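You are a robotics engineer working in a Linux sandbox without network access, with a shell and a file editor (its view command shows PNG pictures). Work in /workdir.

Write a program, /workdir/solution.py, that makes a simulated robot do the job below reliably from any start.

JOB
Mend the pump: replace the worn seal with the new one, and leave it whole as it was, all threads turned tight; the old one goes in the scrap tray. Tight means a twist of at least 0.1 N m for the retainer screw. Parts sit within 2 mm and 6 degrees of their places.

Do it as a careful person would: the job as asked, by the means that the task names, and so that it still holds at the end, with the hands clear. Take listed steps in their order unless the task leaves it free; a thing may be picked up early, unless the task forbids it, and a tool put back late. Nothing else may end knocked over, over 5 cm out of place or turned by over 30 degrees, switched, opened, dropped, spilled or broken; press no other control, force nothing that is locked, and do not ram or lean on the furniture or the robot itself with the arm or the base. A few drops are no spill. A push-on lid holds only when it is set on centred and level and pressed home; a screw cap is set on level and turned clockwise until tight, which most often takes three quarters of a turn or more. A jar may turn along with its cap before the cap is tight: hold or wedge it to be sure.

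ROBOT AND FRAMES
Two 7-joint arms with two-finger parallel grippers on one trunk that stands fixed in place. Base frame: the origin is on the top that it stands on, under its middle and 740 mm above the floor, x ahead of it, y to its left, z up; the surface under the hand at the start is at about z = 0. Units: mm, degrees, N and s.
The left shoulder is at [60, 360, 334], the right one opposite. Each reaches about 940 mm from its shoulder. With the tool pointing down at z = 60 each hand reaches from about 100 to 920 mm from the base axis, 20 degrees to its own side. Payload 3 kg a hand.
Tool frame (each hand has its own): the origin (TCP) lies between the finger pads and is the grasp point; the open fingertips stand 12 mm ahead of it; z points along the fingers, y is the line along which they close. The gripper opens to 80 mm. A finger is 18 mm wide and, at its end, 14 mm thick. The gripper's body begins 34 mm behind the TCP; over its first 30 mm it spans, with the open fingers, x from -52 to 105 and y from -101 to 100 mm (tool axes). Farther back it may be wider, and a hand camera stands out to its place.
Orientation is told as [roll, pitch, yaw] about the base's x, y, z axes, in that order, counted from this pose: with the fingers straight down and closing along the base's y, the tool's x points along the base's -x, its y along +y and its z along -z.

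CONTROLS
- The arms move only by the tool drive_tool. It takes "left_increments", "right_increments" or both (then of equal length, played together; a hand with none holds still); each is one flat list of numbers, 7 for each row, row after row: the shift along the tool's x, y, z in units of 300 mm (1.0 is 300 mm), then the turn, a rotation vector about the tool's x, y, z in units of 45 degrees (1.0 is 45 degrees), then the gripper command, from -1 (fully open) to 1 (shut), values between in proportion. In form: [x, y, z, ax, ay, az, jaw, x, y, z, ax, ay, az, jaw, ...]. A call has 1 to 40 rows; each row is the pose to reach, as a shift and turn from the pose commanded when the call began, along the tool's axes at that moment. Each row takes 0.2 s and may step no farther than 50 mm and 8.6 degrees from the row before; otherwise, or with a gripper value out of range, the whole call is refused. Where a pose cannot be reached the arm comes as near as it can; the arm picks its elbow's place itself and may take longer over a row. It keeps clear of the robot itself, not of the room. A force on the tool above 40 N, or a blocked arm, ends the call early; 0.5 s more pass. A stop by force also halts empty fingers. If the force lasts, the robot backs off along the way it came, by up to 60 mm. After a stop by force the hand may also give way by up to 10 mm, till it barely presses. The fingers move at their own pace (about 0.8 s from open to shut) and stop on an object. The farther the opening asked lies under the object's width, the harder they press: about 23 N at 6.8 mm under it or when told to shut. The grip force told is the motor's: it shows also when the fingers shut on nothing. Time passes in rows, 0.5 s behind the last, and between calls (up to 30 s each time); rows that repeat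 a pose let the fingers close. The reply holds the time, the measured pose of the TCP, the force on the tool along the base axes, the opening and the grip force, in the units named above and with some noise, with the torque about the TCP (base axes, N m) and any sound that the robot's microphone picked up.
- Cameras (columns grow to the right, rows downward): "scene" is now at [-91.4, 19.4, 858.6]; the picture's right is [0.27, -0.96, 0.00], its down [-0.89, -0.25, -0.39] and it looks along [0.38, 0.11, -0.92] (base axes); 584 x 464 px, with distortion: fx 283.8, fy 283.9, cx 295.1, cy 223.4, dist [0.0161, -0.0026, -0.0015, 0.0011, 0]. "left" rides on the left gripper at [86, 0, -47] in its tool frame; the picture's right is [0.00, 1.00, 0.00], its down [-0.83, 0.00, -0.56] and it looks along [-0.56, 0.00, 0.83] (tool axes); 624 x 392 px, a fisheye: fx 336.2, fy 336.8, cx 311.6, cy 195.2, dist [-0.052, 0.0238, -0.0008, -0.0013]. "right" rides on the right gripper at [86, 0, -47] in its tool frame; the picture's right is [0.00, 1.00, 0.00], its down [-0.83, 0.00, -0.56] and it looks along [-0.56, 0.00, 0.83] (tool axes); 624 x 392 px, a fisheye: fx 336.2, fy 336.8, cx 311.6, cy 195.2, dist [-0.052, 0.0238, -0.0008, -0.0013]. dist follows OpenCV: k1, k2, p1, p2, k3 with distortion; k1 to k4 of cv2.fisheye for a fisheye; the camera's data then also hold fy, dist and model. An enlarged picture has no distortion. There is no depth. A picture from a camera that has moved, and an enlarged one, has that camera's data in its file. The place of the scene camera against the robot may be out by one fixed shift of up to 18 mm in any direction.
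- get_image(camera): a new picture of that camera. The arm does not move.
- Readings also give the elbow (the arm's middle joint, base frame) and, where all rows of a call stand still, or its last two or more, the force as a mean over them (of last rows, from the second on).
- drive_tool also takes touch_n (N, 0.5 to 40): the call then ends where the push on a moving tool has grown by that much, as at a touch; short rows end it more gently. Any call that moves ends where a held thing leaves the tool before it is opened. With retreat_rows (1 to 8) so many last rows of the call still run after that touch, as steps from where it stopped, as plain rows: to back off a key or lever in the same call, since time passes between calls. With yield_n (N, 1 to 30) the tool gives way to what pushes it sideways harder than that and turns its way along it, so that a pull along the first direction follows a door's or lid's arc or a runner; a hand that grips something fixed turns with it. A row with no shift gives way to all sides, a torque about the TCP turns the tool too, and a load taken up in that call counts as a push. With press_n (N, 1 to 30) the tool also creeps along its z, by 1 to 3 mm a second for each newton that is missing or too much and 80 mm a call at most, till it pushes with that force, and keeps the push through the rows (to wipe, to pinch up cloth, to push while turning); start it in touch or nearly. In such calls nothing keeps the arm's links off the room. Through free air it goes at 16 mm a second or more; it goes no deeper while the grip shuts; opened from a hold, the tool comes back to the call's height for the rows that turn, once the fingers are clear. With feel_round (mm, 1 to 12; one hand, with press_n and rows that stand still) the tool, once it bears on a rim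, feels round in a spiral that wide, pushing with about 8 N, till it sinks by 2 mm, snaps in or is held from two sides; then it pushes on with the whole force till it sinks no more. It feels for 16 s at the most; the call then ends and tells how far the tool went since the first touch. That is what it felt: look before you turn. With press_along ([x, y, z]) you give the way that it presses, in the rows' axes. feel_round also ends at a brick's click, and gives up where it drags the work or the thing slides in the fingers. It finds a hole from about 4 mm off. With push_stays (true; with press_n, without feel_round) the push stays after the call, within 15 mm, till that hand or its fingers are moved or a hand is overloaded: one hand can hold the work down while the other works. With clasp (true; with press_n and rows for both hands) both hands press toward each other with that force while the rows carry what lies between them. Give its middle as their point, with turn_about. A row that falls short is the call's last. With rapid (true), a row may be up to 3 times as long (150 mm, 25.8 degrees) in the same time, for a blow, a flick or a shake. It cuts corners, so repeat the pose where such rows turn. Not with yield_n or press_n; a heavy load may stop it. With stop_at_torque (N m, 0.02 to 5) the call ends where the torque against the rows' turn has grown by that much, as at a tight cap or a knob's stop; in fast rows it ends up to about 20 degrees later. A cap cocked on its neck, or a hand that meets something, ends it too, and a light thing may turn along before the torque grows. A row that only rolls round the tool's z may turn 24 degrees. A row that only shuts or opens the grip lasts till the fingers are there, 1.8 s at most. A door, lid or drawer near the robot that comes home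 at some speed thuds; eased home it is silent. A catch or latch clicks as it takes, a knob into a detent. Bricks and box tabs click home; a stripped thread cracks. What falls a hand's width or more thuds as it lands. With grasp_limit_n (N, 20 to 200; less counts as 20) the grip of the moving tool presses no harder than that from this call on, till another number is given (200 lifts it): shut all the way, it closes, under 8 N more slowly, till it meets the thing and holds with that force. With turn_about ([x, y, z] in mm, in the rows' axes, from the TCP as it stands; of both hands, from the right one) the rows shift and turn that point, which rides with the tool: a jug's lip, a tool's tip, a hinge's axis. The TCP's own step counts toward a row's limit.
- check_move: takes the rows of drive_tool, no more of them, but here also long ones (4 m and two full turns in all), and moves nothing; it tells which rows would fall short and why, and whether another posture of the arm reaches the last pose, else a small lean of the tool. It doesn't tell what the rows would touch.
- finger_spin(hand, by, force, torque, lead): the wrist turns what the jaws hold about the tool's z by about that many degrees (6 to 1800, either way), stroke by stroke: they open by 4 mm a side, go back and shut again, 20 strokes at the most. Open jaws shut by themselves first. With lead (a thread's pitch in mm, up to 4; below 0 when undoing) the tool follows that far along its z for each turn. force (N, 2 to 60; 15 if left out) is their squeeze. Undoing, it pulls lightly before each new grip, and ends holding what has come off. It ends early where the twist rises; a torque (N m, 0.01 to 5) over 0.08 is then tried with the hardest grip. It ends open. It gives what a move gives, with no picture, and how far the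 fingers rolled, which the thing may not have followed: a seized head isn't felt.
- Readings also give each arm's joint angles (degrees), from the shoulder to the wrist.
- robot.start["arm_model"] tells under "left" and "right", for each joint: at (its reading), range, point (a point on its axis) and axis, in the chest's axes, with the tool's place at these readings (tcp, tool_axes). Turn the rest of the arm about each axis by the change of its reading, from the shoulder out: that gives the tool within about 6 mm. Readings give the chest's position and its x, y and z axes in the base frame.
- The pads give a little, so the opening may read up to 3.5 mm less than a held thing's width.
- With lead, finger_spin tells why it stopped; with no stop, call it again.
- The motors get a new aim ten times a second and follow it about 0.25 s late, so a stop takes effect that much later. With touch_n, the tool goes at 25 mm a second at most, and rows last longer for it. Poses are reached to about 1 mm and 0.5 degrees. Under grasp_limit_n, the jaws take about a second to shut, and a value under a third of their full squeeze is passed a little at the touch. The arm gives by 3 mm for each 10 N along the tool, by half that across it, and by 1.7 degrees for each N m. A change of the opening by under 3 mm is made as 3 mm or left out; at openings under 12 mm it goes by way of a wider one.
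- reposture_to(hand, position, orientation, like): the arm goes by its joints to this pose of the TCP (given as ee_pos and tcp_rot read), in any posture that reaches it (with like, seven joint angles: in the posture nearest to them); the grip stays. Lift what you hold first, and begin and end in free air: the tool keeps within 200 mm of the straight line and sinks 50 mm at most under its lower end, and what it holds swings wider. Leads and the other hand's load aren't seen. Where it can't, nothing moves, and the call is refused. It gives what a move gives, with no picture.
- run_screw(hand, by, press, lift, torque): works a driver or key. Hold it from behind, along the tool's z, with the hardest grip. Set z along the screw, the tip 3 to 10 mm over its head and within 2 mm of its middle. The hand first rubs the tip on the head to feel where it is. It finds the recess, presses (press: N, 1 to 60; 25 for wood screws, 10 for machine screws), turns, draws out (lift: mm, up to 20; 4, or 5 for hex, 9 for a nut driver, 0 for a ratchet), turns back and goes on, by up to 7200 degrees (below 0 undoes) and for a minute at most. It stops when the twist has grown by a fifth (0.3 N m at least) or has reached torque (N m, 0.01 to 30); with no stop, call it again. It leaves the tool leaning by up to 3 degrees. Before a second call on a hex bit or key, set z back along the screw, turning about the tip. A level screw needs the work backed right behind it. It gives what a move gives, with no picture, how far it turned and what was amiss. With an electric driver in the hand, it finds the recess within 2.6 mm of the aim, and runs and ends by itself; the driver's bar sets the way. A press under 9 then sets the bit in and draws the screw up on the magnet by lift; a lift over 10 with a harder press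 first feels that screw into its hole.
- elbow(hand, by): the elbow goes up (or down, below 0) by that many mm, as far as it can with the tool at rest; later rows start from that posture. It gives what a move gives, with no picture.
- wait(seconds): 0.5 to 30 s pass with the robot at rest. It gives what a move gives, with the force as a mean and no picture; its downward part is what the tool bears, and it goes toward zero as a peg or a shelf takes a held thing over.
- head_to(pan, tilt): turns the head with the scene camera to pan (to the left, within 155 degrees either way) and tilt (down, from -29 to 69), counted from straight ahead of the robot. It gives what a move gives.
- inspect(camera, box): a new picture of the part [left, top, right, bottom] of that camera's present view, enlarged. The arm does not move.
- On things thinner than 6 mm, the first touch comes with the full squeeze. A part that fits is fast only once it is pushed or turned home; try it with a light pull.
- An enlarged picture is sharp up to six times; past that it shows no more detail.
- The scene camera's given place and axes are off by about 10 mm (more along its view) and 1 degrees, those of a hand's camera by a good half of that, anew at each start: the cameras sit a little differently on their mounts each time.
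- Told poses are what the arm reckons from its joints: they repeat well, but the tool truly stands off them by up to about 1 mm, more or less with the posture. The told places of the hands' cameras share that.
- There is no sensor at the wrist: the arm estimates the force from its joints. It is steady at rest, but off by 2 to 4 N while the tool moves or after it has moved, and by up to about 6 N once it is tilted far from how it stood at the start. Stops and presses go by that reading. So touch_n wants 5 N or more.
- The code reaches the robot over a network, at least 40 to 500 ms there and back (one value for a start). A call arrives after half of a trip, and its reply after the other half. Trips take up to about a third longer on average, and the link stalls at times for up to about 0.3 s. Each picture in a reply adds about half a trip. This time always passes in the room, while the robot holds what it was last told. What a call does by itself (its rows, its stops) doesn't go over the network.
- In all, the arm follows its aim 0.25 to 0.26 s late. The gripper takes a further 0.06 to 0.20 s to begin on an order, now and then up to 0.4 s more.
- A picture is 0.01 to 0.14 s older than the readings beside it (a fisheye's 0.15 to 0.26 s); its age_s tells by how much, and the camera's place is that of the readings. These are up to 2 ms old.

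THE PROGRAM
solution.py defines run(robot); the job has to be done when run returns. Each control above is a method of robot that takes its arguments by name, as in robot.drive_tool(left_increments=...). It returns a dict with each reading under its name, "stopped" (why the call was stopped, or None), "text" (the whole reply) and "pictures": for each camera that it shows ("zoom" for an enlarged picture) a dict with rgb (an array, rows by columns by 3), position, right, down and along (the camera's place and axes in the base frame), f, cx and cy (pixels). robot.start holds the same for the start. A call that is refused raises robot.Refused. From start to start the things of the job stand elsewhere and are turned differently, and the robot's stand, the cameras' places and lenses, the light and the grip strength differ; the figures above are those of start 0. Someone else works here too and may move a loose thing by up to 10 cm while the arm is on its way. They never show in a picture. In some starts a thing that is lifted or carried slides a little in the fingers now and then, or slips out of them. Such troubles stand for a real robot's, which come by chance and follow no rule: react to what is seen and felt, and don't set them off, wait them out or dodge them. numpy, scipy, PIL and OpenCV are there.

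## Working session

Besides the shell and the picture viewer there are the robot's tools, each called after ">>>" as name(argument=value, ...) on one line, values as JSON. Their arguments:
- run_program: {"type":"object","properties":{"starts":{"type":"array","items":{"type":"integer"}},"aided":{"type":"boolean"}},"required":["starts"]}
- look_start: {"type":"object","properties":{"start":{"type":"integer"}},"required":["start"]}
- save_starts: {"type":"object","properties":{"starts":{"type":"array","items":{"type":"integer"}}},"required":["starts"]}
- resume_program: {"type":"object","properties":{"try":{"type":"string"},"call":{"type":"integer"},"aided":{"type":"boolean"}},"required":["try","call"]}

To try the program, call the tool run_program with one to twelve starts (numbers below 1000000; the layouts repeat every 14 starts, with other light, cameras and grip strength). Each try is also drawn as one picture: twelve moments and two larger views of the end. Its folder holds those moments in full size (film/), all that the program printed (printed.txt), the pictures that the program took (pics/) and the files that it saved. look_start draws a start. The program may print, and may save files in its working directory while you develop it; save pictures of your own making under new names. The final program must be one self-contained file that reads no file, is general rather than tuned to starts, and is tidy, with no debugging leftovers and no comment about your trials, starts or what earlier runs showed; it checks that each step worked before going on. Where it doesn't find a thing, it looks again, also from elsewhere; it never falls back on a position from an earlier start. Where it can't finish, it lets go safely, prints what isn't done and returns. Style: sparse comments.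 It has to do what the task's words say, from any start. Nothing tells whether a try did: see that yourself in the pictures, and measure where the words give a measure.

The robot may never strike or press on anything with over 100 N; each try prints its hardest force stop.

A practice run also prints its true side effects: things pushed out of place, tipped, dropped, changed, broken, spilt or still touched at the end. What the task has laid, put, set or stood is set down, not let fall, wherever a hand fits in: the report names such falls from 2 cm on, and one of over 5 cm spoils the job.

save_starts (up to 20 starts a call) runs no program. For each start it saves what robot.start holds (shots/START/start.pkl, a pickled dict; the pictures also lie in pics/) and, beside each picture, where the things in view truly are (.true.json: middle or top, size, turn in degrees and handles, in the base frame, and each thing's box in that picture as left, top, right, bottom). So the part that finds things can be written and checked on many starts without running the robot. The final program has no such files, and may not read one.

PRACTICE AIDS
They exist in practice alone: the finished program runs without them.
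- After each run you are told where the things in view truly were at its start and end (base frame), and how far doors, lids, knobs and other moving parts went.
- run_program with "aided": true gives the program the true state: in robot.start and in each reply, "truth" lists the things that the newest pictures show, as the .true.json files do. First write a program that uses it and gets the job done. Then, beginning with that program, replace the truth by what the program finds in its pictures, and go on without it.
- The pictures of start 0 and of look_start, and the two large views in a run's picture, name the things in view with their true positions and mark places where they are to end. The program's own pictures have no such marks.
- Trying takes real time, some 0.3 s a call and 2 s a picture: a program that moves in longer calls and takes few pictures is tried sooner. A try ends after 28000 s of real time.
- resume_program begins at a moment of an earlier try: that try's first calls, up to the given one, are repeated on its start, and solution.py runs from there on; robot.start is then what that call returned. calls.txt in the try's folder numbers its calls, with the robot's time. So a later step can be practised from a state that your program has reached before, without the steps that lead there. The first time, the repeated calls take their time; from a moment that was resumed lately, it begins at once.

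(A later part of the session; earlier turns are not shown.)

```bash
cd /workdir && cat dev/motion.py dev/parts.py
```

```text
class Link:
    """The robot's controls and its newest readings."""

    def __init__(self, robot):
        self.robot, self.now = robot, robot.start

    def __call__(self, name, **args):
        reply = getattr(self.robot, name)(**args)
        if "left_ee_pos" in reply:
            self.now = reply
        return reply

    def heard(self, sound):
        return any(line.startswith("heard") and sound in line for line in self.now["text"].split("\n"))

    def look(self, camera, fix=np.zeros(6)):
        return View(self("get_image", camera=camera)["pictures"][camera], fix)

    def zoom(self, camera, view, point, radius):
        size = vec(*view.rgb.shape[1::-1])
        half = int(np.clip(radius * view.scale(point), 52, size[1] / 2 - 1))
        u, v = np.clip(view.project(point), half, size - half).astype(int).tolist()
        reply = self("inspect", camera=camera, box=[u - half, v - half, u + half, v + half])
        return View(reply["pictures"]["zoom"], view.fix)


class Arm:
    def __init__(self, link, side):
        self.link, self.side = link, side
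        self.model = link.now["arm_model"][side]
        self.chest = vec(*link.now["chest position"])
        self.shoulder = self.chest + self.model["point"][0]
        self.first = self.p, self.R, link.now["pictures"][side]
        self.opening, self.fix, self.table = 80.0, np.zeros(6), 0.0

    def read(self, name):
        return np.array(self.link.now[f"{self.side}_{name}"], float)

    p = property(lambda self: self.read("ee_pos"))
    R = property(lambda self: frame(*self.read("tcp_rot")[::-1]))
    q = property(lambda self: self.read("joint angles"))

    def holds(self, width):
        return -4.5 < self.read("finger_gap") - width < 2.3 and self.read("grasp_force") > 2

    def level(self, p, height):
        return at_height(p, self.table + height)

    def look(self):
        return self.link.look(self.side, self.fix)

    def zoom(self, point, radius):
        p, R, picture = self.first
        return self.link.zoom(self.side, View(picture, self.fix), p + R @ self.R.T @ (point - self.p), radius)

    def calibrate(self, mark, stances):
        """Finds the camera's mounting error from several views of the reed; returns the reed."""
        prior, sightings = np.r_[np.zeros(6), mark], []
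        weights = 0.15 / vec(4, 4, 4, 0.5, 0.5, 0.5, 100, 100, 2)

        def misses(x):
            seen = [(View(camera, x[:6]).project(x[6:]) - uv) / scale for camera, uv, scale in sightings]
            return np.r_[np.ravel(seen), (x - prior) * weights]

        for yaw, pitch, aside, back in stances:
            R = frame(yaw, pitch)
            for farther in (0, 25):
                self.go(mark - R @ [0, aside, back + farther], R)
                view = self.zoom(mark, 40 if sightings else 75)
                reed = find_reed(view, mark, 35 if sightings else 70)
                if reed:
                    break
            else:
                raise Trouble(f"the {self.side} camera does not find the cylinder")
            camera = {key: value for key, value in view.picture.items() if key != "rgb"}
            sightings.append((camera, view.project(reed.centre), view.scale(mark)))
            solved = least_squares(misses, np.r_[self.fix, mark])
            self.fix, mark = solved.x[:6], solved.x[6:]
        self.table = mark[2] - prior[8]
        note("cal", self.side, solved.x.round(3).tolist(), np.abs(solved.fun[:-9]).max().round(2))  #D
        return mark, wrap(bearing(reed.along) - 90, 180)

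    def row(self, p, R):
        turn = Rot.from_matrix(self.R.T @ R).as_rotvec(degrees=True)
        return [*((p - self.p) @ self.R / 300).tolist(), *(turn / 45).tolist(), 1 - self.opening / 40]

    def can_reach(self, *poses):
        rows = [x for pose in poses for x in self.row(*pose)]
        return self.link("check_move", **{f"{self.side}_increments": rows})["text"].startswith("every")

    def play(self, poses, **options):
        """Sends poses as rows; tells whether a touch ended the move."""
        while poses:
            rows = [self.row(*pose) for pose in poses[:40]]
            count = next((k for k, row in enumerate(rows) if np.linalg.norm(row[3:6]) > 3.7), len(rows))
            reply = self.link("drive_tool", **{f"{self.side}_increments": sum(rows[:count], [])}, **options)
            stopped = reply["stopped"]
            if stopped and "left the tool" in stopped:
                raise Dropped(stopped)
            if stopped and options:
                return True
            if stopped or (distance(self.p, poses[count - 1][0]) > 15 and "press_n" not in options):
                raise Trouble(stopped or f"the {self.side} arm falls short")
            poses = poses[count:]
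        return False

    def follow(self, way, step=40.0, rest=1, **options):
        p, R, legs = self.p, self.R, []
        for p1, R1 in way:
            turn = Rot.from_matrix(R.T @ R1).as_rotvec()
            legs.append((p, R, p1 - p, turn, max(distance(p1, p) / step, np.degrees(distance(turn, 0)) / 7.5, 1e-3)))
            p, R = p1, R1
        ends = np.cumsum([0] + [leg[4] for leg in legs])
        pace = np.ones(int(np.ceil(ends[-1])))
        if step > 10 and ends[-1] > 1:
            pace = np.r_[0.5, pace[1:], 0.5]
        poses = []
        for s in np.cumsum(pace) / pace.sum() * ends[-1]:
            k = int(np.clip(np.searchsorted(ends, s) - 1, 0, len(legs) - 1))
            p, R, shift, turn, rows = legs[k]
            share = (s - ends[k]) / rows
            poses.append((p + shift * share, R @ Rot.from_rotvec(turn * share).as_matrix()))
        return self.play(poses + poses[-1:] * rest, **options)

    def go(self, p, R=None, **options):
        return self.follow([(p, self.R if R is None else R)], **options)

    def rise(self, by, **options):
        return self.go(self.p + UP * by, **options)

    def hop(self, p, R, height):
        self.follow([(at_height(self.p, max(height, self.p[2])), self.R), (at_height(p, max(height, p[2])), R), (p, R)])

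    def grip(self, opening, limit=200):
        self.opening = min(opening, 80)
        with suppress(Dropped):
            self.play([(self.p, self.R)], grasp_limit_n=limit)

    def press(self, force, seconds, **options):
        self.play([(self.p, self.R)] * round(seconds * 5), press_n=force, press_along=(-self.R[2]).tolist(), **options)

    def shifted(self, q):
        """How the first joints, at these angles, turn and shift the rest of the arm's model."""
        m, R, t = self.model, np.eye(3), self.chest
        for axis, point, angle, at in zip(m["axis"], np.array(m["point"]), q, m["at"]):
            S = Rot.from_rotvec(np.radians(angle - at) * np.array(axis)).as_matrix()
            t, R = t + R @ (point - S @ point), R @ S
        return t, R

    def pose_at(self, q):
        t, R = self.shifted(q)
        return R @ self.model["tcp"] + t, Rot.from_matrix(R @ np.transpose(self.model["tool_axes"])).as_matrix()

    def wrist_at(self, q):
        """The middle of the forearm's bulge beside the wrist."""
        t, R = self.shifted(q[:5])
        return t + R @ (self.model["point"][5] - 75 * vec(*self.model["axis"][5]))

    def posture(self, p, R):
        """Joint angles for a pose, with the elbow up."""
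        sign, towards = self.model["axis"][0][2], bearing(p - self.shoulder)
        low, high = np.transpose(self.model["range"])
        twist = wrap(sign * (towards - yaw_of(R)) + 45) - 45

        def miss(q):
            p1, R1 = self.pose_at(q)
            return np.r_[p1 - p, 200 * Rot.from_matrix(R.T @ R1).as_rotvec(), 0.05 * q[2]]

        seed = np.clip([sign * towards, 0, 0, 130, 0, 50, twist], low + 1, high - 1)
        return least_squares(miss, seed, bounds=(low, high), max_nfev=25).x

    def joint_way(self, *postures):
        q, way = self.q, []
        for q1 in np.array(postures, float):
            way += [self.pose_at(q + (q1 - q) * k / 8) for k in range(1, 9)]
            q = q1
        return way

    def reposture(self, like):
        """Swings the elbow round with the tool in its place. A larger change could take a wide way."""
        if 12 < np.abs(like - self.q).max() < 90 and abs(like[5] - self.q[5]) < 30:
            with suppress(self.link.robot.Refused):
                self.link("reposture_to", hand=self.side, position=self.p.tolist(),
                          orientation=angles(self.R).tolist(), like=[float(a) for a in like])

    def straighten(self):
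        self.reposture(self.posture(self.p, self.R))

    def swing(self, *poses):
        """A long move by way of the joints, with the elbow up."""
        self.straighten()
        q, way = self.posture(self.p, self.R), []
        for pose in poses:
            q1 = self.posture(*pose)
            way += [self.pose_at(q + (q1 - q) * k / 8) for k in range(1, 8)] + [pose]
            q = q1
        self.follow(way)
        self.straighten()


class Part:
    """A loose part: the place and axes of its foot, and its grips (width, height) from the top and from the foot."""

    def __init__(self, name, shape, grips, seat, clear, shut_to=0, limit=25, sure=7):
        self.name, self.shape, self.grips, self.seat, self.clear = name, shape, grips, seat, clear
        self.shut_to, self.limit, self.sure = shut_to, limit, sure
        self.size = np.hypot(2 * shape.radius, shape.height)
        self.rest, self.fell = None, False
        self.stands_at(None)

    width = property(lambda self: self.grips[self.flipped][0])
    opening = property(lambda self: min(self.width + 19, 80))
    contact = property(lambda self: self.p + self.R[:, 2] * self.grips[self.flipped][1])
    middle = property(lambda self: self.p + self.R[:, 2] * self.shape.height / 2)
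    points = property(lambda self: self.p + self.shape.points @ self.R.T)
    post = property(lambda self: (self.middle, self.shape.rims[0][0] + 1, self.points[:, 2].max()))
    face = property(lambda self: self.R @ FLIP if self.flipped else self.R)

    def stands_at(self, p, R=np.eye(3)):
        self.p, self.R, self.strayed, self.flipped, self.views = p, R, False, False, []

    def seen_by(self, arm):
        return arm.zoom(self.middle, self.size / 2 + 12)

    def looks_right(self, view, fit):
        body = stroke(UP * 2, UP * 24) if self.shape is SCREW else circle(16, 3)
        colours = view.colours(fit.p + body @ fit.R.T)
        shade = np.median(colours.max(-1)) / np.median(view.rgb.max(-1))
        if self.shape in (CYLINDER, SCREW):
            return self.shape is CYLINDER or shade < 0.7
        if tinted(colours, *ORANGE).mean() > 0.5:
            return self.name == "new seal"
        return shade < 1.25 if self.name == "worn seal" else self.name == "retainer" and shade > 0.75

    def attach(self, arm):
        self.offset, self.turn = (self.p - arm.p) @ arm.R, arm.R.T @ self.R

    def track(self, arm):
        self.p, self.R = arm.p + arm.R @ self.offset, arm.R @ self.turn

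    def tool_pose(self, p, R):
        tool = R @ self.turn.T
        return p - tool @ self.offset, tool

    def resting_pose(self, spot, R):
        """Where the tool, turned to R, is when the part in it comes down on a spot."""
        middle = R @ (self.offset + self.turn[:, 2] * self.shape.height / 2)
        return spot - at_height(middle, ((self.offset + self.shape.points @ self.turn.T) @ R[2]).min()), R


@cache
def hand_outline(opening):
    """Points of the fingers and of the gripper's body, in the tool frame."""
    fingers = [(x, side * (opening / 2 + y), z) for x in np.linspace(-9, 9, 5) for side in (1, -1)
               for y, z in ((0, 12), (7, 12), (14, 12), (0, -8), (18, -8), (0, -24), (28, -24))]
    body = [(side * x, y, z) for x, z in ((21, -34), (32, -100)) for side in (1, -1) for y in range(-100, 101, 20)]
    body += [(x, y, z) for x, z in ((-52, -34), (-52, -75), (95, -40), (105, -56)) for y in (-17, 0, 17)]
    return np.array(fingers), np.vstack([body] + [circle(55, z)[::8] for z in (-120, -180, -240)])
```

```bash
cd /workdir && cat dev/driver.py dev/job.py
```

```text
class Driver:
    """The electric driver, worked by the right hand; the left one pushes its bar."""

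    name, opening = "driver", 62

    def __init__(self, job):
        self.job, self.link, self.left, self.right = job, job.link, job.left, job.right
        self.held, self.fell, self.hole = False, False, np.full(3, np.inf)

    @staticmethod
    def upright(yaw):
        """The hand leans on the upright driver, so that its camera sees the bit past the bar."""
        return frame(yaw, -6)

    def plumb(self, R):
        """The nearest axes of the hand with which the bit points straight down."""
        return Rot.from_rotvec(np.cross(UP, R @ self.tip) / self.reach).as_matrix() @ R

    def check(self):
        if not self.right.holds(42):
            raise Dropped("the driver left the hand")

    def stand_by(self, yaw):
        return self.job.pump + [220, -20, 440], self.upright(yaw)

    def go_to_block(self):
        self.job.park()
        self.right.swing(self.stand_by(140))

    def leave_block(self, R):
        self.right.go(self.hole + [15, -80, 240], R)
        self.right.straighten()
        self.right.follow([(self.hole + [20, -160, 380], R), self.stand_by(140)])

    def withdraw(self):
        if distance(self.right.p[:2], self.hole[:2]) < 170:
            self.leave_block(self.right.R)
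        self.right.swing(HOLDING if self.held else AWAY)

    def find(self):
        for y in (200, 320, 80):
            self.right.go(vec(250, y, 350), frame(180))
            cross = find_cross(self.right.look(), self.right.level(vec(230, y + 100), DRIVER_TOP), 250)
            cross = cross and find_cross(self.right.zoom(cross[0], 40), cross[0], 30)
            if cross:
                return cross
        raise Trouble("the driver is not to be found")

    def grip(self, top, R):
        arm = self.right
        arm.go(top + UP * 18, R, rest=0)
        arm.go(top - UP * 28, R, step=5, touch_n=15)
        arm.grip(0)
        self.held, self.reach = arm.holds(42) and arm.p[2] < top[2] - 20, 220 + arm.p[2] - top[2]
        if not self.held:
            arm.grip(self.opening)
            arm.go(top + UP * 45, R, step=15)
        return self.held

    def take_from_block(self):
        arm = self.right
        arm.opening = 80
        self.go_to_block()
        for _ in range(4):
            top, turn = self.find()
            self.hole, R = arm.level(top, BLOCK_TOP), self.upright(180 + turn)
            arm.go(self.hole + [15, -80, 240], R)
            arm.reposture(ELBOW_OUT)
            arm.go(top + UP * 45, R)
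            cross = find_cross(arm.zoom(top, 45), top, 30)
            if cross:
                self.hole, self.R = arm.level(cross[0], BLOCK_TOP), self.upright(180 + cross[1])
                note("cross", cross[0].round(1), round(cross[1], 1))  #D
                if self.grip(cross[0], self.R):
                    arm.rise(80, step=8)
                    self.check()
                    return self.leave_block(self.R)
        raise Trouble("the driver cannot be gripped")

    def find_fallen(self, near):
        for view, _ in self.job.lookouts(near):
            handle = find_handle(view, self.left.level(view.eye, 38), 450)
            handle = handle and find_handle(self.job.look_down(handle[0], 0, 130), handle[0], 130)
            if handle:
                return handle
        return None

    def pick_up(self, middle, tipwards):
        """Lifts the lying driver with the left hand. From a poor grip it is laid in the open for a better one."""
        job, arm = self.job, self.left
        grips = [(arm.level(middle + tipwards * along, 22), frame(bearing(tipwards) + turn, 2))
                 for along in (42, 15, -15, -42) for turn in (180, 0)]
        arm.opening = self.opening
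        p, R = job.choose(grips, self)
        job.travel(p + UP * 60, R)
        arm.go(p, R, step=4, touch_n=14)
        if arm.p[2] < p[2] + 20:
            arm.grip(0)
        arm.rise(70, step=6, rest=3)
        if p is not grips[0][0] or not arm.holds(42):
            arm.rise(210, step=15)
            job.put_down(arm, yaw_of(R) - bearing(tipwards))
            raise Dropped("the fallen driver is not well gripped")

    def green_end(self):
        """The way of the bar's green end, in the left hand's axes."""
        arm = self.left
        bar, ways = arm.p + arm.R[:, 0] * 19.5, np.array([[0, 1, 0], [0, -1, 0], [0, 0, -1]])
        spots = bar + (19 * ways[:, None] + stroke((-9, 0, 0), (9, 0, 0), 1)) @ arm.R.T
        colours = arm.zoom(bar, 40).colours(spots)
        green = (tinted(colours, *GREEN).sum(1) - tinted(colours, *RED).sum(1)) @ ways
        note("!!! green", green, tinted(colours, *GREEN).sum(1), tinted(colours, *RED).sum(1))  #D
        return green * (abs(green) == abs(green).max())

    def hand_over(self):
        left, right, green = self.left, self.right, self.green_end()
        self.job.stand_back()
        left.swing((STATION - UP * 70, REACHING))
        top, R, sights = left.p + UP * 98, self.upright(bearing(-left.R @ green)), []
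        right.opening = self.opening
        right.swing((top + [0, -160, 70], R))
        for aside in (45, 0):
            right.go(top + UP * 50 - R[:, 0] * aside, R)
            view = right.zoom(top, 45)
            cross = find_cross(view, top, 30)
            sights += [(view.eye, cross[0])] if cross else []
        note("!!! hand-over", top.round(1), len(sights) == 2 and meeting(*sights).round(1), true("electric cross screwdriver"))  #D
        if not left.holds(42):
            raise Dropped("the driver left the hand")
        if len(sights) < 2 or not self.grip(meeting(*sights), R):
            raise Trouble("the driver cannot be handed over")
        left.grip(80)
        left.go(left.p - left.R[:, 2] * 110, step=15)
        right.go(STATION - [0, 100, 0])
        self.job.stand_back()

    def fetch(self):
        if self.fell:
            lost = self.right.p if self.left.p[2] > 300 else self.left.p
            self.withdraw()
            self.job.come_to_pump()
            handle = self.find_fallen(lost)
            if handle:
                self.pick_up(*handle)
                return self.hand_over()
        self.take_from_block()

    def use(self, work, *args):
        """Does a piece of work with the driver, taking it up again if it slips out."""
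        self.job.stand_back()
        for _ in range(5):
            try:
                if not self.held:
                    self.fetch()
                return work(*args)
            except Dropped:
                note("!!! dropped driver", self.right.p)  #D
                self.held, self.fell, self.right.opening = False, True, 80
        raise Trouble("the driver does not stay in the hand")

    def measure(self):
        """Finds the bit's tip in the hand and the way that the bar is set, against the bare bench."""
        arm = self.right
        self.check()
        p, R, depth = arm.p, arm.R @ self.upright(0).T @ DOWN, self.reach - 98
        view = arm.zoom(p + R @ [0, 0, self.reach - 25], 50)
        rgb, grid = view.plan(p + R @ [20, 0, depth], 22, 0.1, R)
        bars = [blob for blob in blobs(tinted(rgb, *GREEN), grid, 5) if blob.width > 3 and blob.length > 7]
        if not bars:
            raise Trouble("the driver's bar is not to be seen")
        bar = (max(bars, key=lambda blob: len(blob.points)).points - p) @ R
        end = bar[:, 0].max()
        self.inward = np.ptp(bar[:, 0]) < 12.5
        lean = vec(end - (20.1 if self.inward else 30.1), 0.65 * bar[bar[:, 0] > end - 4, 1].mean(), depth) / depth
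        bit = Fit(view, BIT, p + R @ lean * self.reach, [4.5, 2.5], R @ FLIP)
        self.tip = (bit.p - p if bit.score > 0.35 else R @ lean * self.reach) @ arm.R
        note("tip", (lean * self.reach).round(1), ((bit.p - p) @ R).round(1), round(bit.score, 2), np.ptp(bar[:, 0]).round(1), true_tip(arm, R))  #D

    def set_way(self, inward):
        for attempt in range(4):
            self.right.swing(self.stand_by(90))
            self.measure()
            if self.inward == inward:
                return
            self.push_bar(1 if inward else -1, 12 + 3 * attempt)
        raise Trouble("the driver's bar does not shift")

    def push_bar(self, sign, force):
        left, right = self.left, self.right
        R = self.upright(-15)
        bar, ahead, push = STATION + R @ self.tip * (1 - 102.5 / self.reach), heading(-105), sign * heading(-15)
        right.swing((STATION - [0, 100, 0], R))
        self.job.stand_back()
        left.opening = 80
        left.swing((bar - ahead * 110, REACHING))
        right.go(STATION, R)
        around = bar - UP * 3 - ahead * 4
        left.go(around - ahead * 30 - push * 3, REACHING, rest=0)
        if not left.go(around - push * 3, REACHING, step=5, touch_n=12, rest=0):
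            left.go(around + push * 6, REACHING, step=5, rest=0)
            left.go(around + push * 26, REACHING, step=1.5, touch_n=force, rest=0)
            note("switch", ((left.p - around) @ push).round(1), self.link.heard("click"))  #D
            left.go(around + push * 5, REACHING, step=5, rest=0)
        left.go(bar - ahead * 110, REACHING)
        right.go(STATION - [0, 100, 0], R)
        self.job.stand_back()

    def find_head(self, height):
        """The screw's head if it stands at this height, and the height that it seems to have."""
        arm, pump = self.right, self.job.pump
        arm.go(at_height(pump, self.reach + 190), self.upright(90))
        view = arm.zoom(arm.level(pump, 145), 32)
        retainer = Fit(view, RETAINER, arm.level(pump, RETAINER_SEAT), [8, 8])
        head = Fit(view, HEAD, arm.level(retainer.p, height), [5, 5])
        if min(retainer.score, head.score) < 0.3:
            raise Trouble("the screw is not to be seen")
        seen = meeting((view.eye, head.p), (retainer.p, retainer.p + UP))[2] - arm.table
        note("head", (head.p - pump).round(1), seen.round(1))  #D
        return head.p, seen

    def run_on(self, head, inward):
        """Presses the bit on the screw till it goes no farther; tells whether the clutch slipped."""
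        arm, R = self.right, self.plumb(self.upright(90))
        p, clicked = head - R @ self.tip, False
        arm.go(p + UP * 16, R, step=10, rest=0)
        if not arm.go(p + UP * 4, R, step=3, touch_n=7, rest=0):
            arm.go(p - UP * 14, R, step=1, touch_n=6, rest=0)
        zs = [round(arm.p[2] - p[2], 1)]  #D
        if arm.p[2] - p[2] > 2.5:
            self.reach += arm.p[2] - p[2] + 1
        for k in range(7):
            z = arm.p[2]
            arm.press(14, 2)
            clicked |= self.link.heard("click")
            zs.append((round(arm.p[2] - p[2], 1), arm.read("ft_torque")[2], int(clicked)))  #D
            if k > 0 and abs(arm.p[2] - z) < 0.4:
                break
        note("screw", *zs, round(arm.p[2] - arm.table - self.reach + 2.7, 1), (arm.p - p)[:2].round(1))  #D
        arm.go(arm.p + UP * 2, turned(3 if inward else 0) @ arm.R, step=1, rest=0)
        arm.rise(10, step=2, rest=0)
        arm.rise(20, step=8, rest=0)
        return clicked

    def drive(self, inward):
        before, after = (SCREW_LOOSE, SCREW_TIGHT) if inward else (SCREW_TIGHT, SCREW_LOOSE)
        for nudge in (0, 0, 2, -2, 4, -4):
            self.set_way(inward)
            head, seen = self.find_head(before)
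            if abs(seen - after) < 2:
                head, _ = self.find_head(after)
            clicked = self.run_on(head + [0, nudge, 0], inward)
            _, seen = self.find_head(after)
            if clicked == inward and abs(seen - after) < 3:
                return
        raise Trouble("the screw does not go " + ("tight" if inward else "loose"))

    def find_hole(self):
        for shift in (0, -60, 50):
            self.right.go(self.hole + [15, shift - 80, 240], self.R)
            for p in sweep(self.right.look(), HOLE, self.hole, 130):
                view = self.right.zoom(p, 20)
                hole = Fit(view, HOLE, p, [4, 4])
                if hole.score > 0.4 and tinted(view.colours(hole.p + circle(14, 0)), *ORANGE).mean() > 0.8:
                    return hole.p
        raise Trouble("the hole in the tool block is not to be found")

    def put_back(self):
        self.set_way(inward=False)
        arm, R = self.right, self.plumb(self.R)
        self.go_to_block()
        arm.follow([(self.hole + [20, -160, 380], R), (self.hole + [15, -80, 240], R)])
        arm.reposture(ELBOW_OUT)
        for _ in range(3):
            self.hole = self.find_hole()
            arm.go(self.hole + UP * 35 - R @ self.tip, R)
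            hole = Fit(arm.zoom(self.hole, 20), HOLE, self.hole, [8, 8])
            if hole.score < 0.35:
                continue
            p = hole.p - R @ self.tip
            arm.go(p + UP * 10, R, step=8, rest=0)
            for _ in range(3):
                arm.go(p - UP * 70, R, step=3, touch_n=9, rest=0)
                note("driver down", (arm.p - p).round(1), arm.read("contact_force"))  #D
                if p[2] - arm.p[2] > 58:
                    break
                if p[2] - arm.p[2] < 8:
                    arm.press(6, 1, feel_round=4)
            if p[2] - arm.p[2] > 50:
                arm.grip(80)
                self.held = False
                arm.rise(80, step=15, rest=0)
                return self.withdraw()
            arm.go(p + UP * 35, R, step=8)
        raise Trouble("the driver does not go into its block")


class Job(Handling):
    def __init__(self, robot):
        super().__init__(robot)
        self.driver = Driver(self)

    def carry(self, part, deliver):
        """Takes a part and hands it to `deliver`. What slips out is found, stood upright and taken again."""
        for _ in range(8):
            try:
                two_handed = part.flipped and part not in (self.worn, self.screw)
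                if two_handed and self.driver.held:
                    self.driver.use(self.driver.put_back)
                    self.come_to_pump()
                self.take(part)
                slant, twist = self.slant(part), abs(wrap(bearing(part.turn[1]) - 90 - WORK_YAW))
                note("held", part.name, round(slant), round(twist), part.flipped)  #D
                square = (-52 if part is self.screw else -22) < slant < 12 and twist < 15
                if square and (part is self.worn or not part.flipped):
                    return deliver(part)
                if two_handed and part.flipped and abs(slant) < 35:
                    self.turn_over(part)
                else:
                    self.set_aside(part)
            except Dropped:
                note("!!! dropped", part.name, self.left.p)  #D
                self.holding, self.left.opening, part.fell = None, 80, True
                self.left.rise(max(220 - self.left.p[2], 10))
                self.search(part)
                if part is self.worn and self.in_tray(part):
                    return None
        raise Trouble(f"the {part.name} cannot be brought to its place")

    def take(self, part):
        """Lifts a part. If a seal clings to the retainer, both go back for another try."""
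        arm = self.left
        for attempt in range(14):
            self.grasp(part)
            if part is not self.retainer or not self.seated(part):
                return self.lift(part)
            p, R, seat = arm.p, arm.R, arm.level(part.p, SEAL_SEAT)
            sway = R[:, 1] * (attempt % 2)
            arm.play([(p + UP * 0.6 * k + sway * (-1) ** (k // 2), R) for k in range(1, 12)]
                     + [(p + UP * z, R) for z in (8, 11, 14, 17, 17)])
            view = arm.zoom(seat + UP * 10, 34)
            stays, clings = (Fit(view, LIP, seat + UP * z, [2, 2, 1], R @ FLIP).score for z in (0, 17))
            note("stays", round(stays, 2), round(clings, 2))  #D
            if stays > max(clings, 0.4):
                arm.rise(22, step=6, rest=0)
                return self.check(part)
            arm.go(p + UP * 7, R, step=4, rest=0)
            arm.go(p - UP * 3, R, step=1.2, touch_n=5, rest=0)
            arm.grip(part.opening)
            self.holding = None
        raise Trouble("the seal clings to the retainer")

    def install(self, part):
        arm = self.left
        for nudge in (0, 1.3, -1.3, 2.6, -2.6, 0) if part is self.screw else (0, 0, 0, 0):
            place = arm.level(self.pump + heading(WORK_YAW) * nudge, part.seat), turned(self.pump_turn)
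            p, R = part.tool_pose(*place)
            self.travel(p + UP * (part.clear + 20), R)
            self.measure_held(part)
            p, R = part.tool_pose(*place)
            for height in (8, 2):
                arm.go(p + UP * (part.clear + height), R, step=4, rest=0)
            arm.go(p - UP * 3, R, step=1.2, touch_n=6, rest=0)
            zs = [round(arm.p[2] - p[2], 1)]  #D
            if part in (self.cylinder, self.retainer):
                arm.press(14, 3)
                zs.append(round(arm.p[2] - p[2], 1))  #D
            if arm.p[2] - p[2] > 1.8 and part is not self.screw:
                arm.press(10, 2, feel_round=3)
                zs.append(round(arm.p[2] - p[2], 1))  #D
            note("install", part.name, *zs, (arm.p - p)[:2].round(1))  #D
            if arm.p[2] - p[2] < 2.5:
                self.release(part, arm)
                part.stands_at(*place)
                return self.confirm(part)
            self.lift(part)
        raise Trouble(f"the {part.name} does not go home")

    def confirm(self, part):
        """Sees that a part sits on the pump, and so where the pump now stands."""
        if not (self.screw_is_in() if part is self.screw else self.locate(part, 4)):
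            raise Dropped(f"the {part.name} does not sit on the pump")
        note("confirm", part.name, (part.p - self.pump).round(1))  #D
        if part is not self.screw:
            self.pump = at_height(part.p, 0)

    def screw_is_in(self):
        head = self.left.level(self.pump, SCREW_LOOSE)
        return Fit(self.left.zoom(head, 25), HEAD, head, [4, 4]).score > 0.4

    def sight_pump(self, shape, height):
        arm = self.left
        for above in (60, 80):
            self.travel(arm.level(self.pump, height + above), frame(WORK_YAW))
            fit = Fit(arm.zoom(arm.level(self.pump, height + 5), 34), shape, arm.level(self.pump, height), [8, 8])
            if fit.score > 0.38:
                note("sight", (fit.p - self.pump).round(1))  #D
                self.pump = at_height(fit.p, 0)
                return
        raise Trouble("the piston is not to be seen")

    def find_tray(self):
        arm = self.left
        self.turn_hand(self.round_shoulder(50, 320), leaning(50, 10, 0))
        for towards in (50, 65, 35, 50):
            arm.go(self.round_shoulder(towards, 320), leaning(towards, 10, 0))
            tray = find_tray(arm.look(), arm.level(arm.p, TRAY_RIM), 300)
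            if tray:
                out = at_height(tray.centre - arm.shoulder, 0) + [7, 0, 0]
                R = leaning(bearing(out), max(0, (320 - distance(out, 0)) / 4), tray.turn)
                arm.go(tray.centre + UP * 90, R)
                fit = Fit(arm.look(), TRAY, tray.centre, [20, 20, 0, 0, 0, 8], turned(tray.turn))
                if fit.score > 0.35:
                    return arm.level(fit.p, TRAY_FLOOR), R
        raise Trouble("the scrap tray is not to be found")

    def in_tray(self, part):
        if not tinted(part.views[0].colours(part.middle + circle(25, 0)), *RED).any():
            return False
        floor, R = self.find_tray()
        return np.all(np.abs((part.middle - floor) @ R) < [41, 56, 24])

    def scrap(self, part):
        arm = self.left
        floor, R = self.find_tray()
        self.lower(part, arm, floor + [7, 0, 13], R)
        self.release(part, arm, part.width + 6)
        arm.rise(40)
        if not any(distance(p, floor) < 45 for p in sweep(arm.look(), SEAL, floor, 80, 2)):
            raise Dropped("the worn seal is not in the tray")

    def remove_cylinder(self):
        self.travel(self.cylinder.contact + UP * 54, frame(WORK_YAW + self.pump_turn))
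        if self.locate(self.cylinder):
            self.pump_turn = bearing(self.cylinder.R[:, 0])
        self.carry(self.cylinder, self.set_aside)

    def remove_retainer(self):
        self.driver.use(self.driver.withdraw)
        self.come_to_pump()
        self.sight_pump(RETAINER, RETAINER_SEAT)
        self.worn.stands_at(self.left.level(self.pump, SEAL_SEAT))
        self.retainer.stands_at(self.left.level(self.pump, RETAINER_SEAT))
        self.carry(self.retainer, self.set_aside)

    def fit_seal(self):
        arm, part = self.left, self.new
        self.sight_pump(PISTON, SEAL_SEAT)
        self.travel(self.pump + [130, -40, 230], frame(185))
        for part.p in sweep(arm.look(), SEAL, arm.level(arm.p, STAND_TOP), 260, 3):
            if self.locate(part):
                break
        else:
            self.search(part)
        self.carry(part, self.install)

    def fit_retainer(self):
        self.carry(self.retainer, self.install)
        note("screw in", self.screw_is_in())  #D
        if self.retainer.fell and not self.screw_is_in():
            self.search(self.screw)
            self.carry(self.screw, self.install)

    def fit_cylinder(self):
        self.come_to_pump()
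        self.sight_pump(RETAINER, RETAINER_SEAT)
        self.carry(self.cylinder, self.install)
        self.left.rise(110)

    def steps(self):
        driver = self.driver
        return [("find the pump", self.survey),
                ("take off the cylinder", self.remove_cylinder),
                ("undo the screw", lambda: driver.use(driver.drive, False)),
                ("take off the retainer", self.remove_retainer),
                ("scrap the worn seal", lambda: self.carry(self.worn, self.scrap)),
                ("fit the new seal", self.fit_seal),
                ("refit the retainer", self.fit_retainer),
                ("tighten the screw", lambda: driver.use(driver.drive, True)),
                ("put the driver back", lambda: driver.use(driver.put_back)),
                ("refit the cylinder", self.fit_cylinder)]

    def put_down(self, arm, yaw):
        if arm.read("finger_gap") > 3 and arm.read("grasp_force") > 2:
            arm.swing((at_height(self.worn.rest, 300), frame(yaw)))
            arm.go(arm.level(self.worn.rest, 10), step=4, touch_n=8)
            arm.grip(80)
            arm.rise(280)

    def give_up(self):
        """Sets down what the hands hold and takes them clear."""
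        left, right, driver = self.left, self.right, self.driver
        steps = [lambda: left.rise(max(300 - left.p[2], 10), step=15), lambda: right.rise(50, step=10), driver.withdraw,
                 lambda: self.put_down(left, 180), self.stand_back,
                 lambda: driver.put_back() if driver.held else self.put_down(right, 35)]
        for step in steps:
            with suppress(Trouble, self.link.robot.Refused):
                step()


def run(robot):
    job = Job(robot)
    todo = job.steps()
    try:
        while todo:
            todo[0][1]()
            todo.pop(0)
    except (Trouble, robot.Refused) as trouble:
        log(traceback.format_exc())  #D
        job.give_up()
        print(f"Stopped: {trouble}. Not done: {', '.join(name for name, _ in todo)}.")
    else:
        print("The pump is mended.")
```

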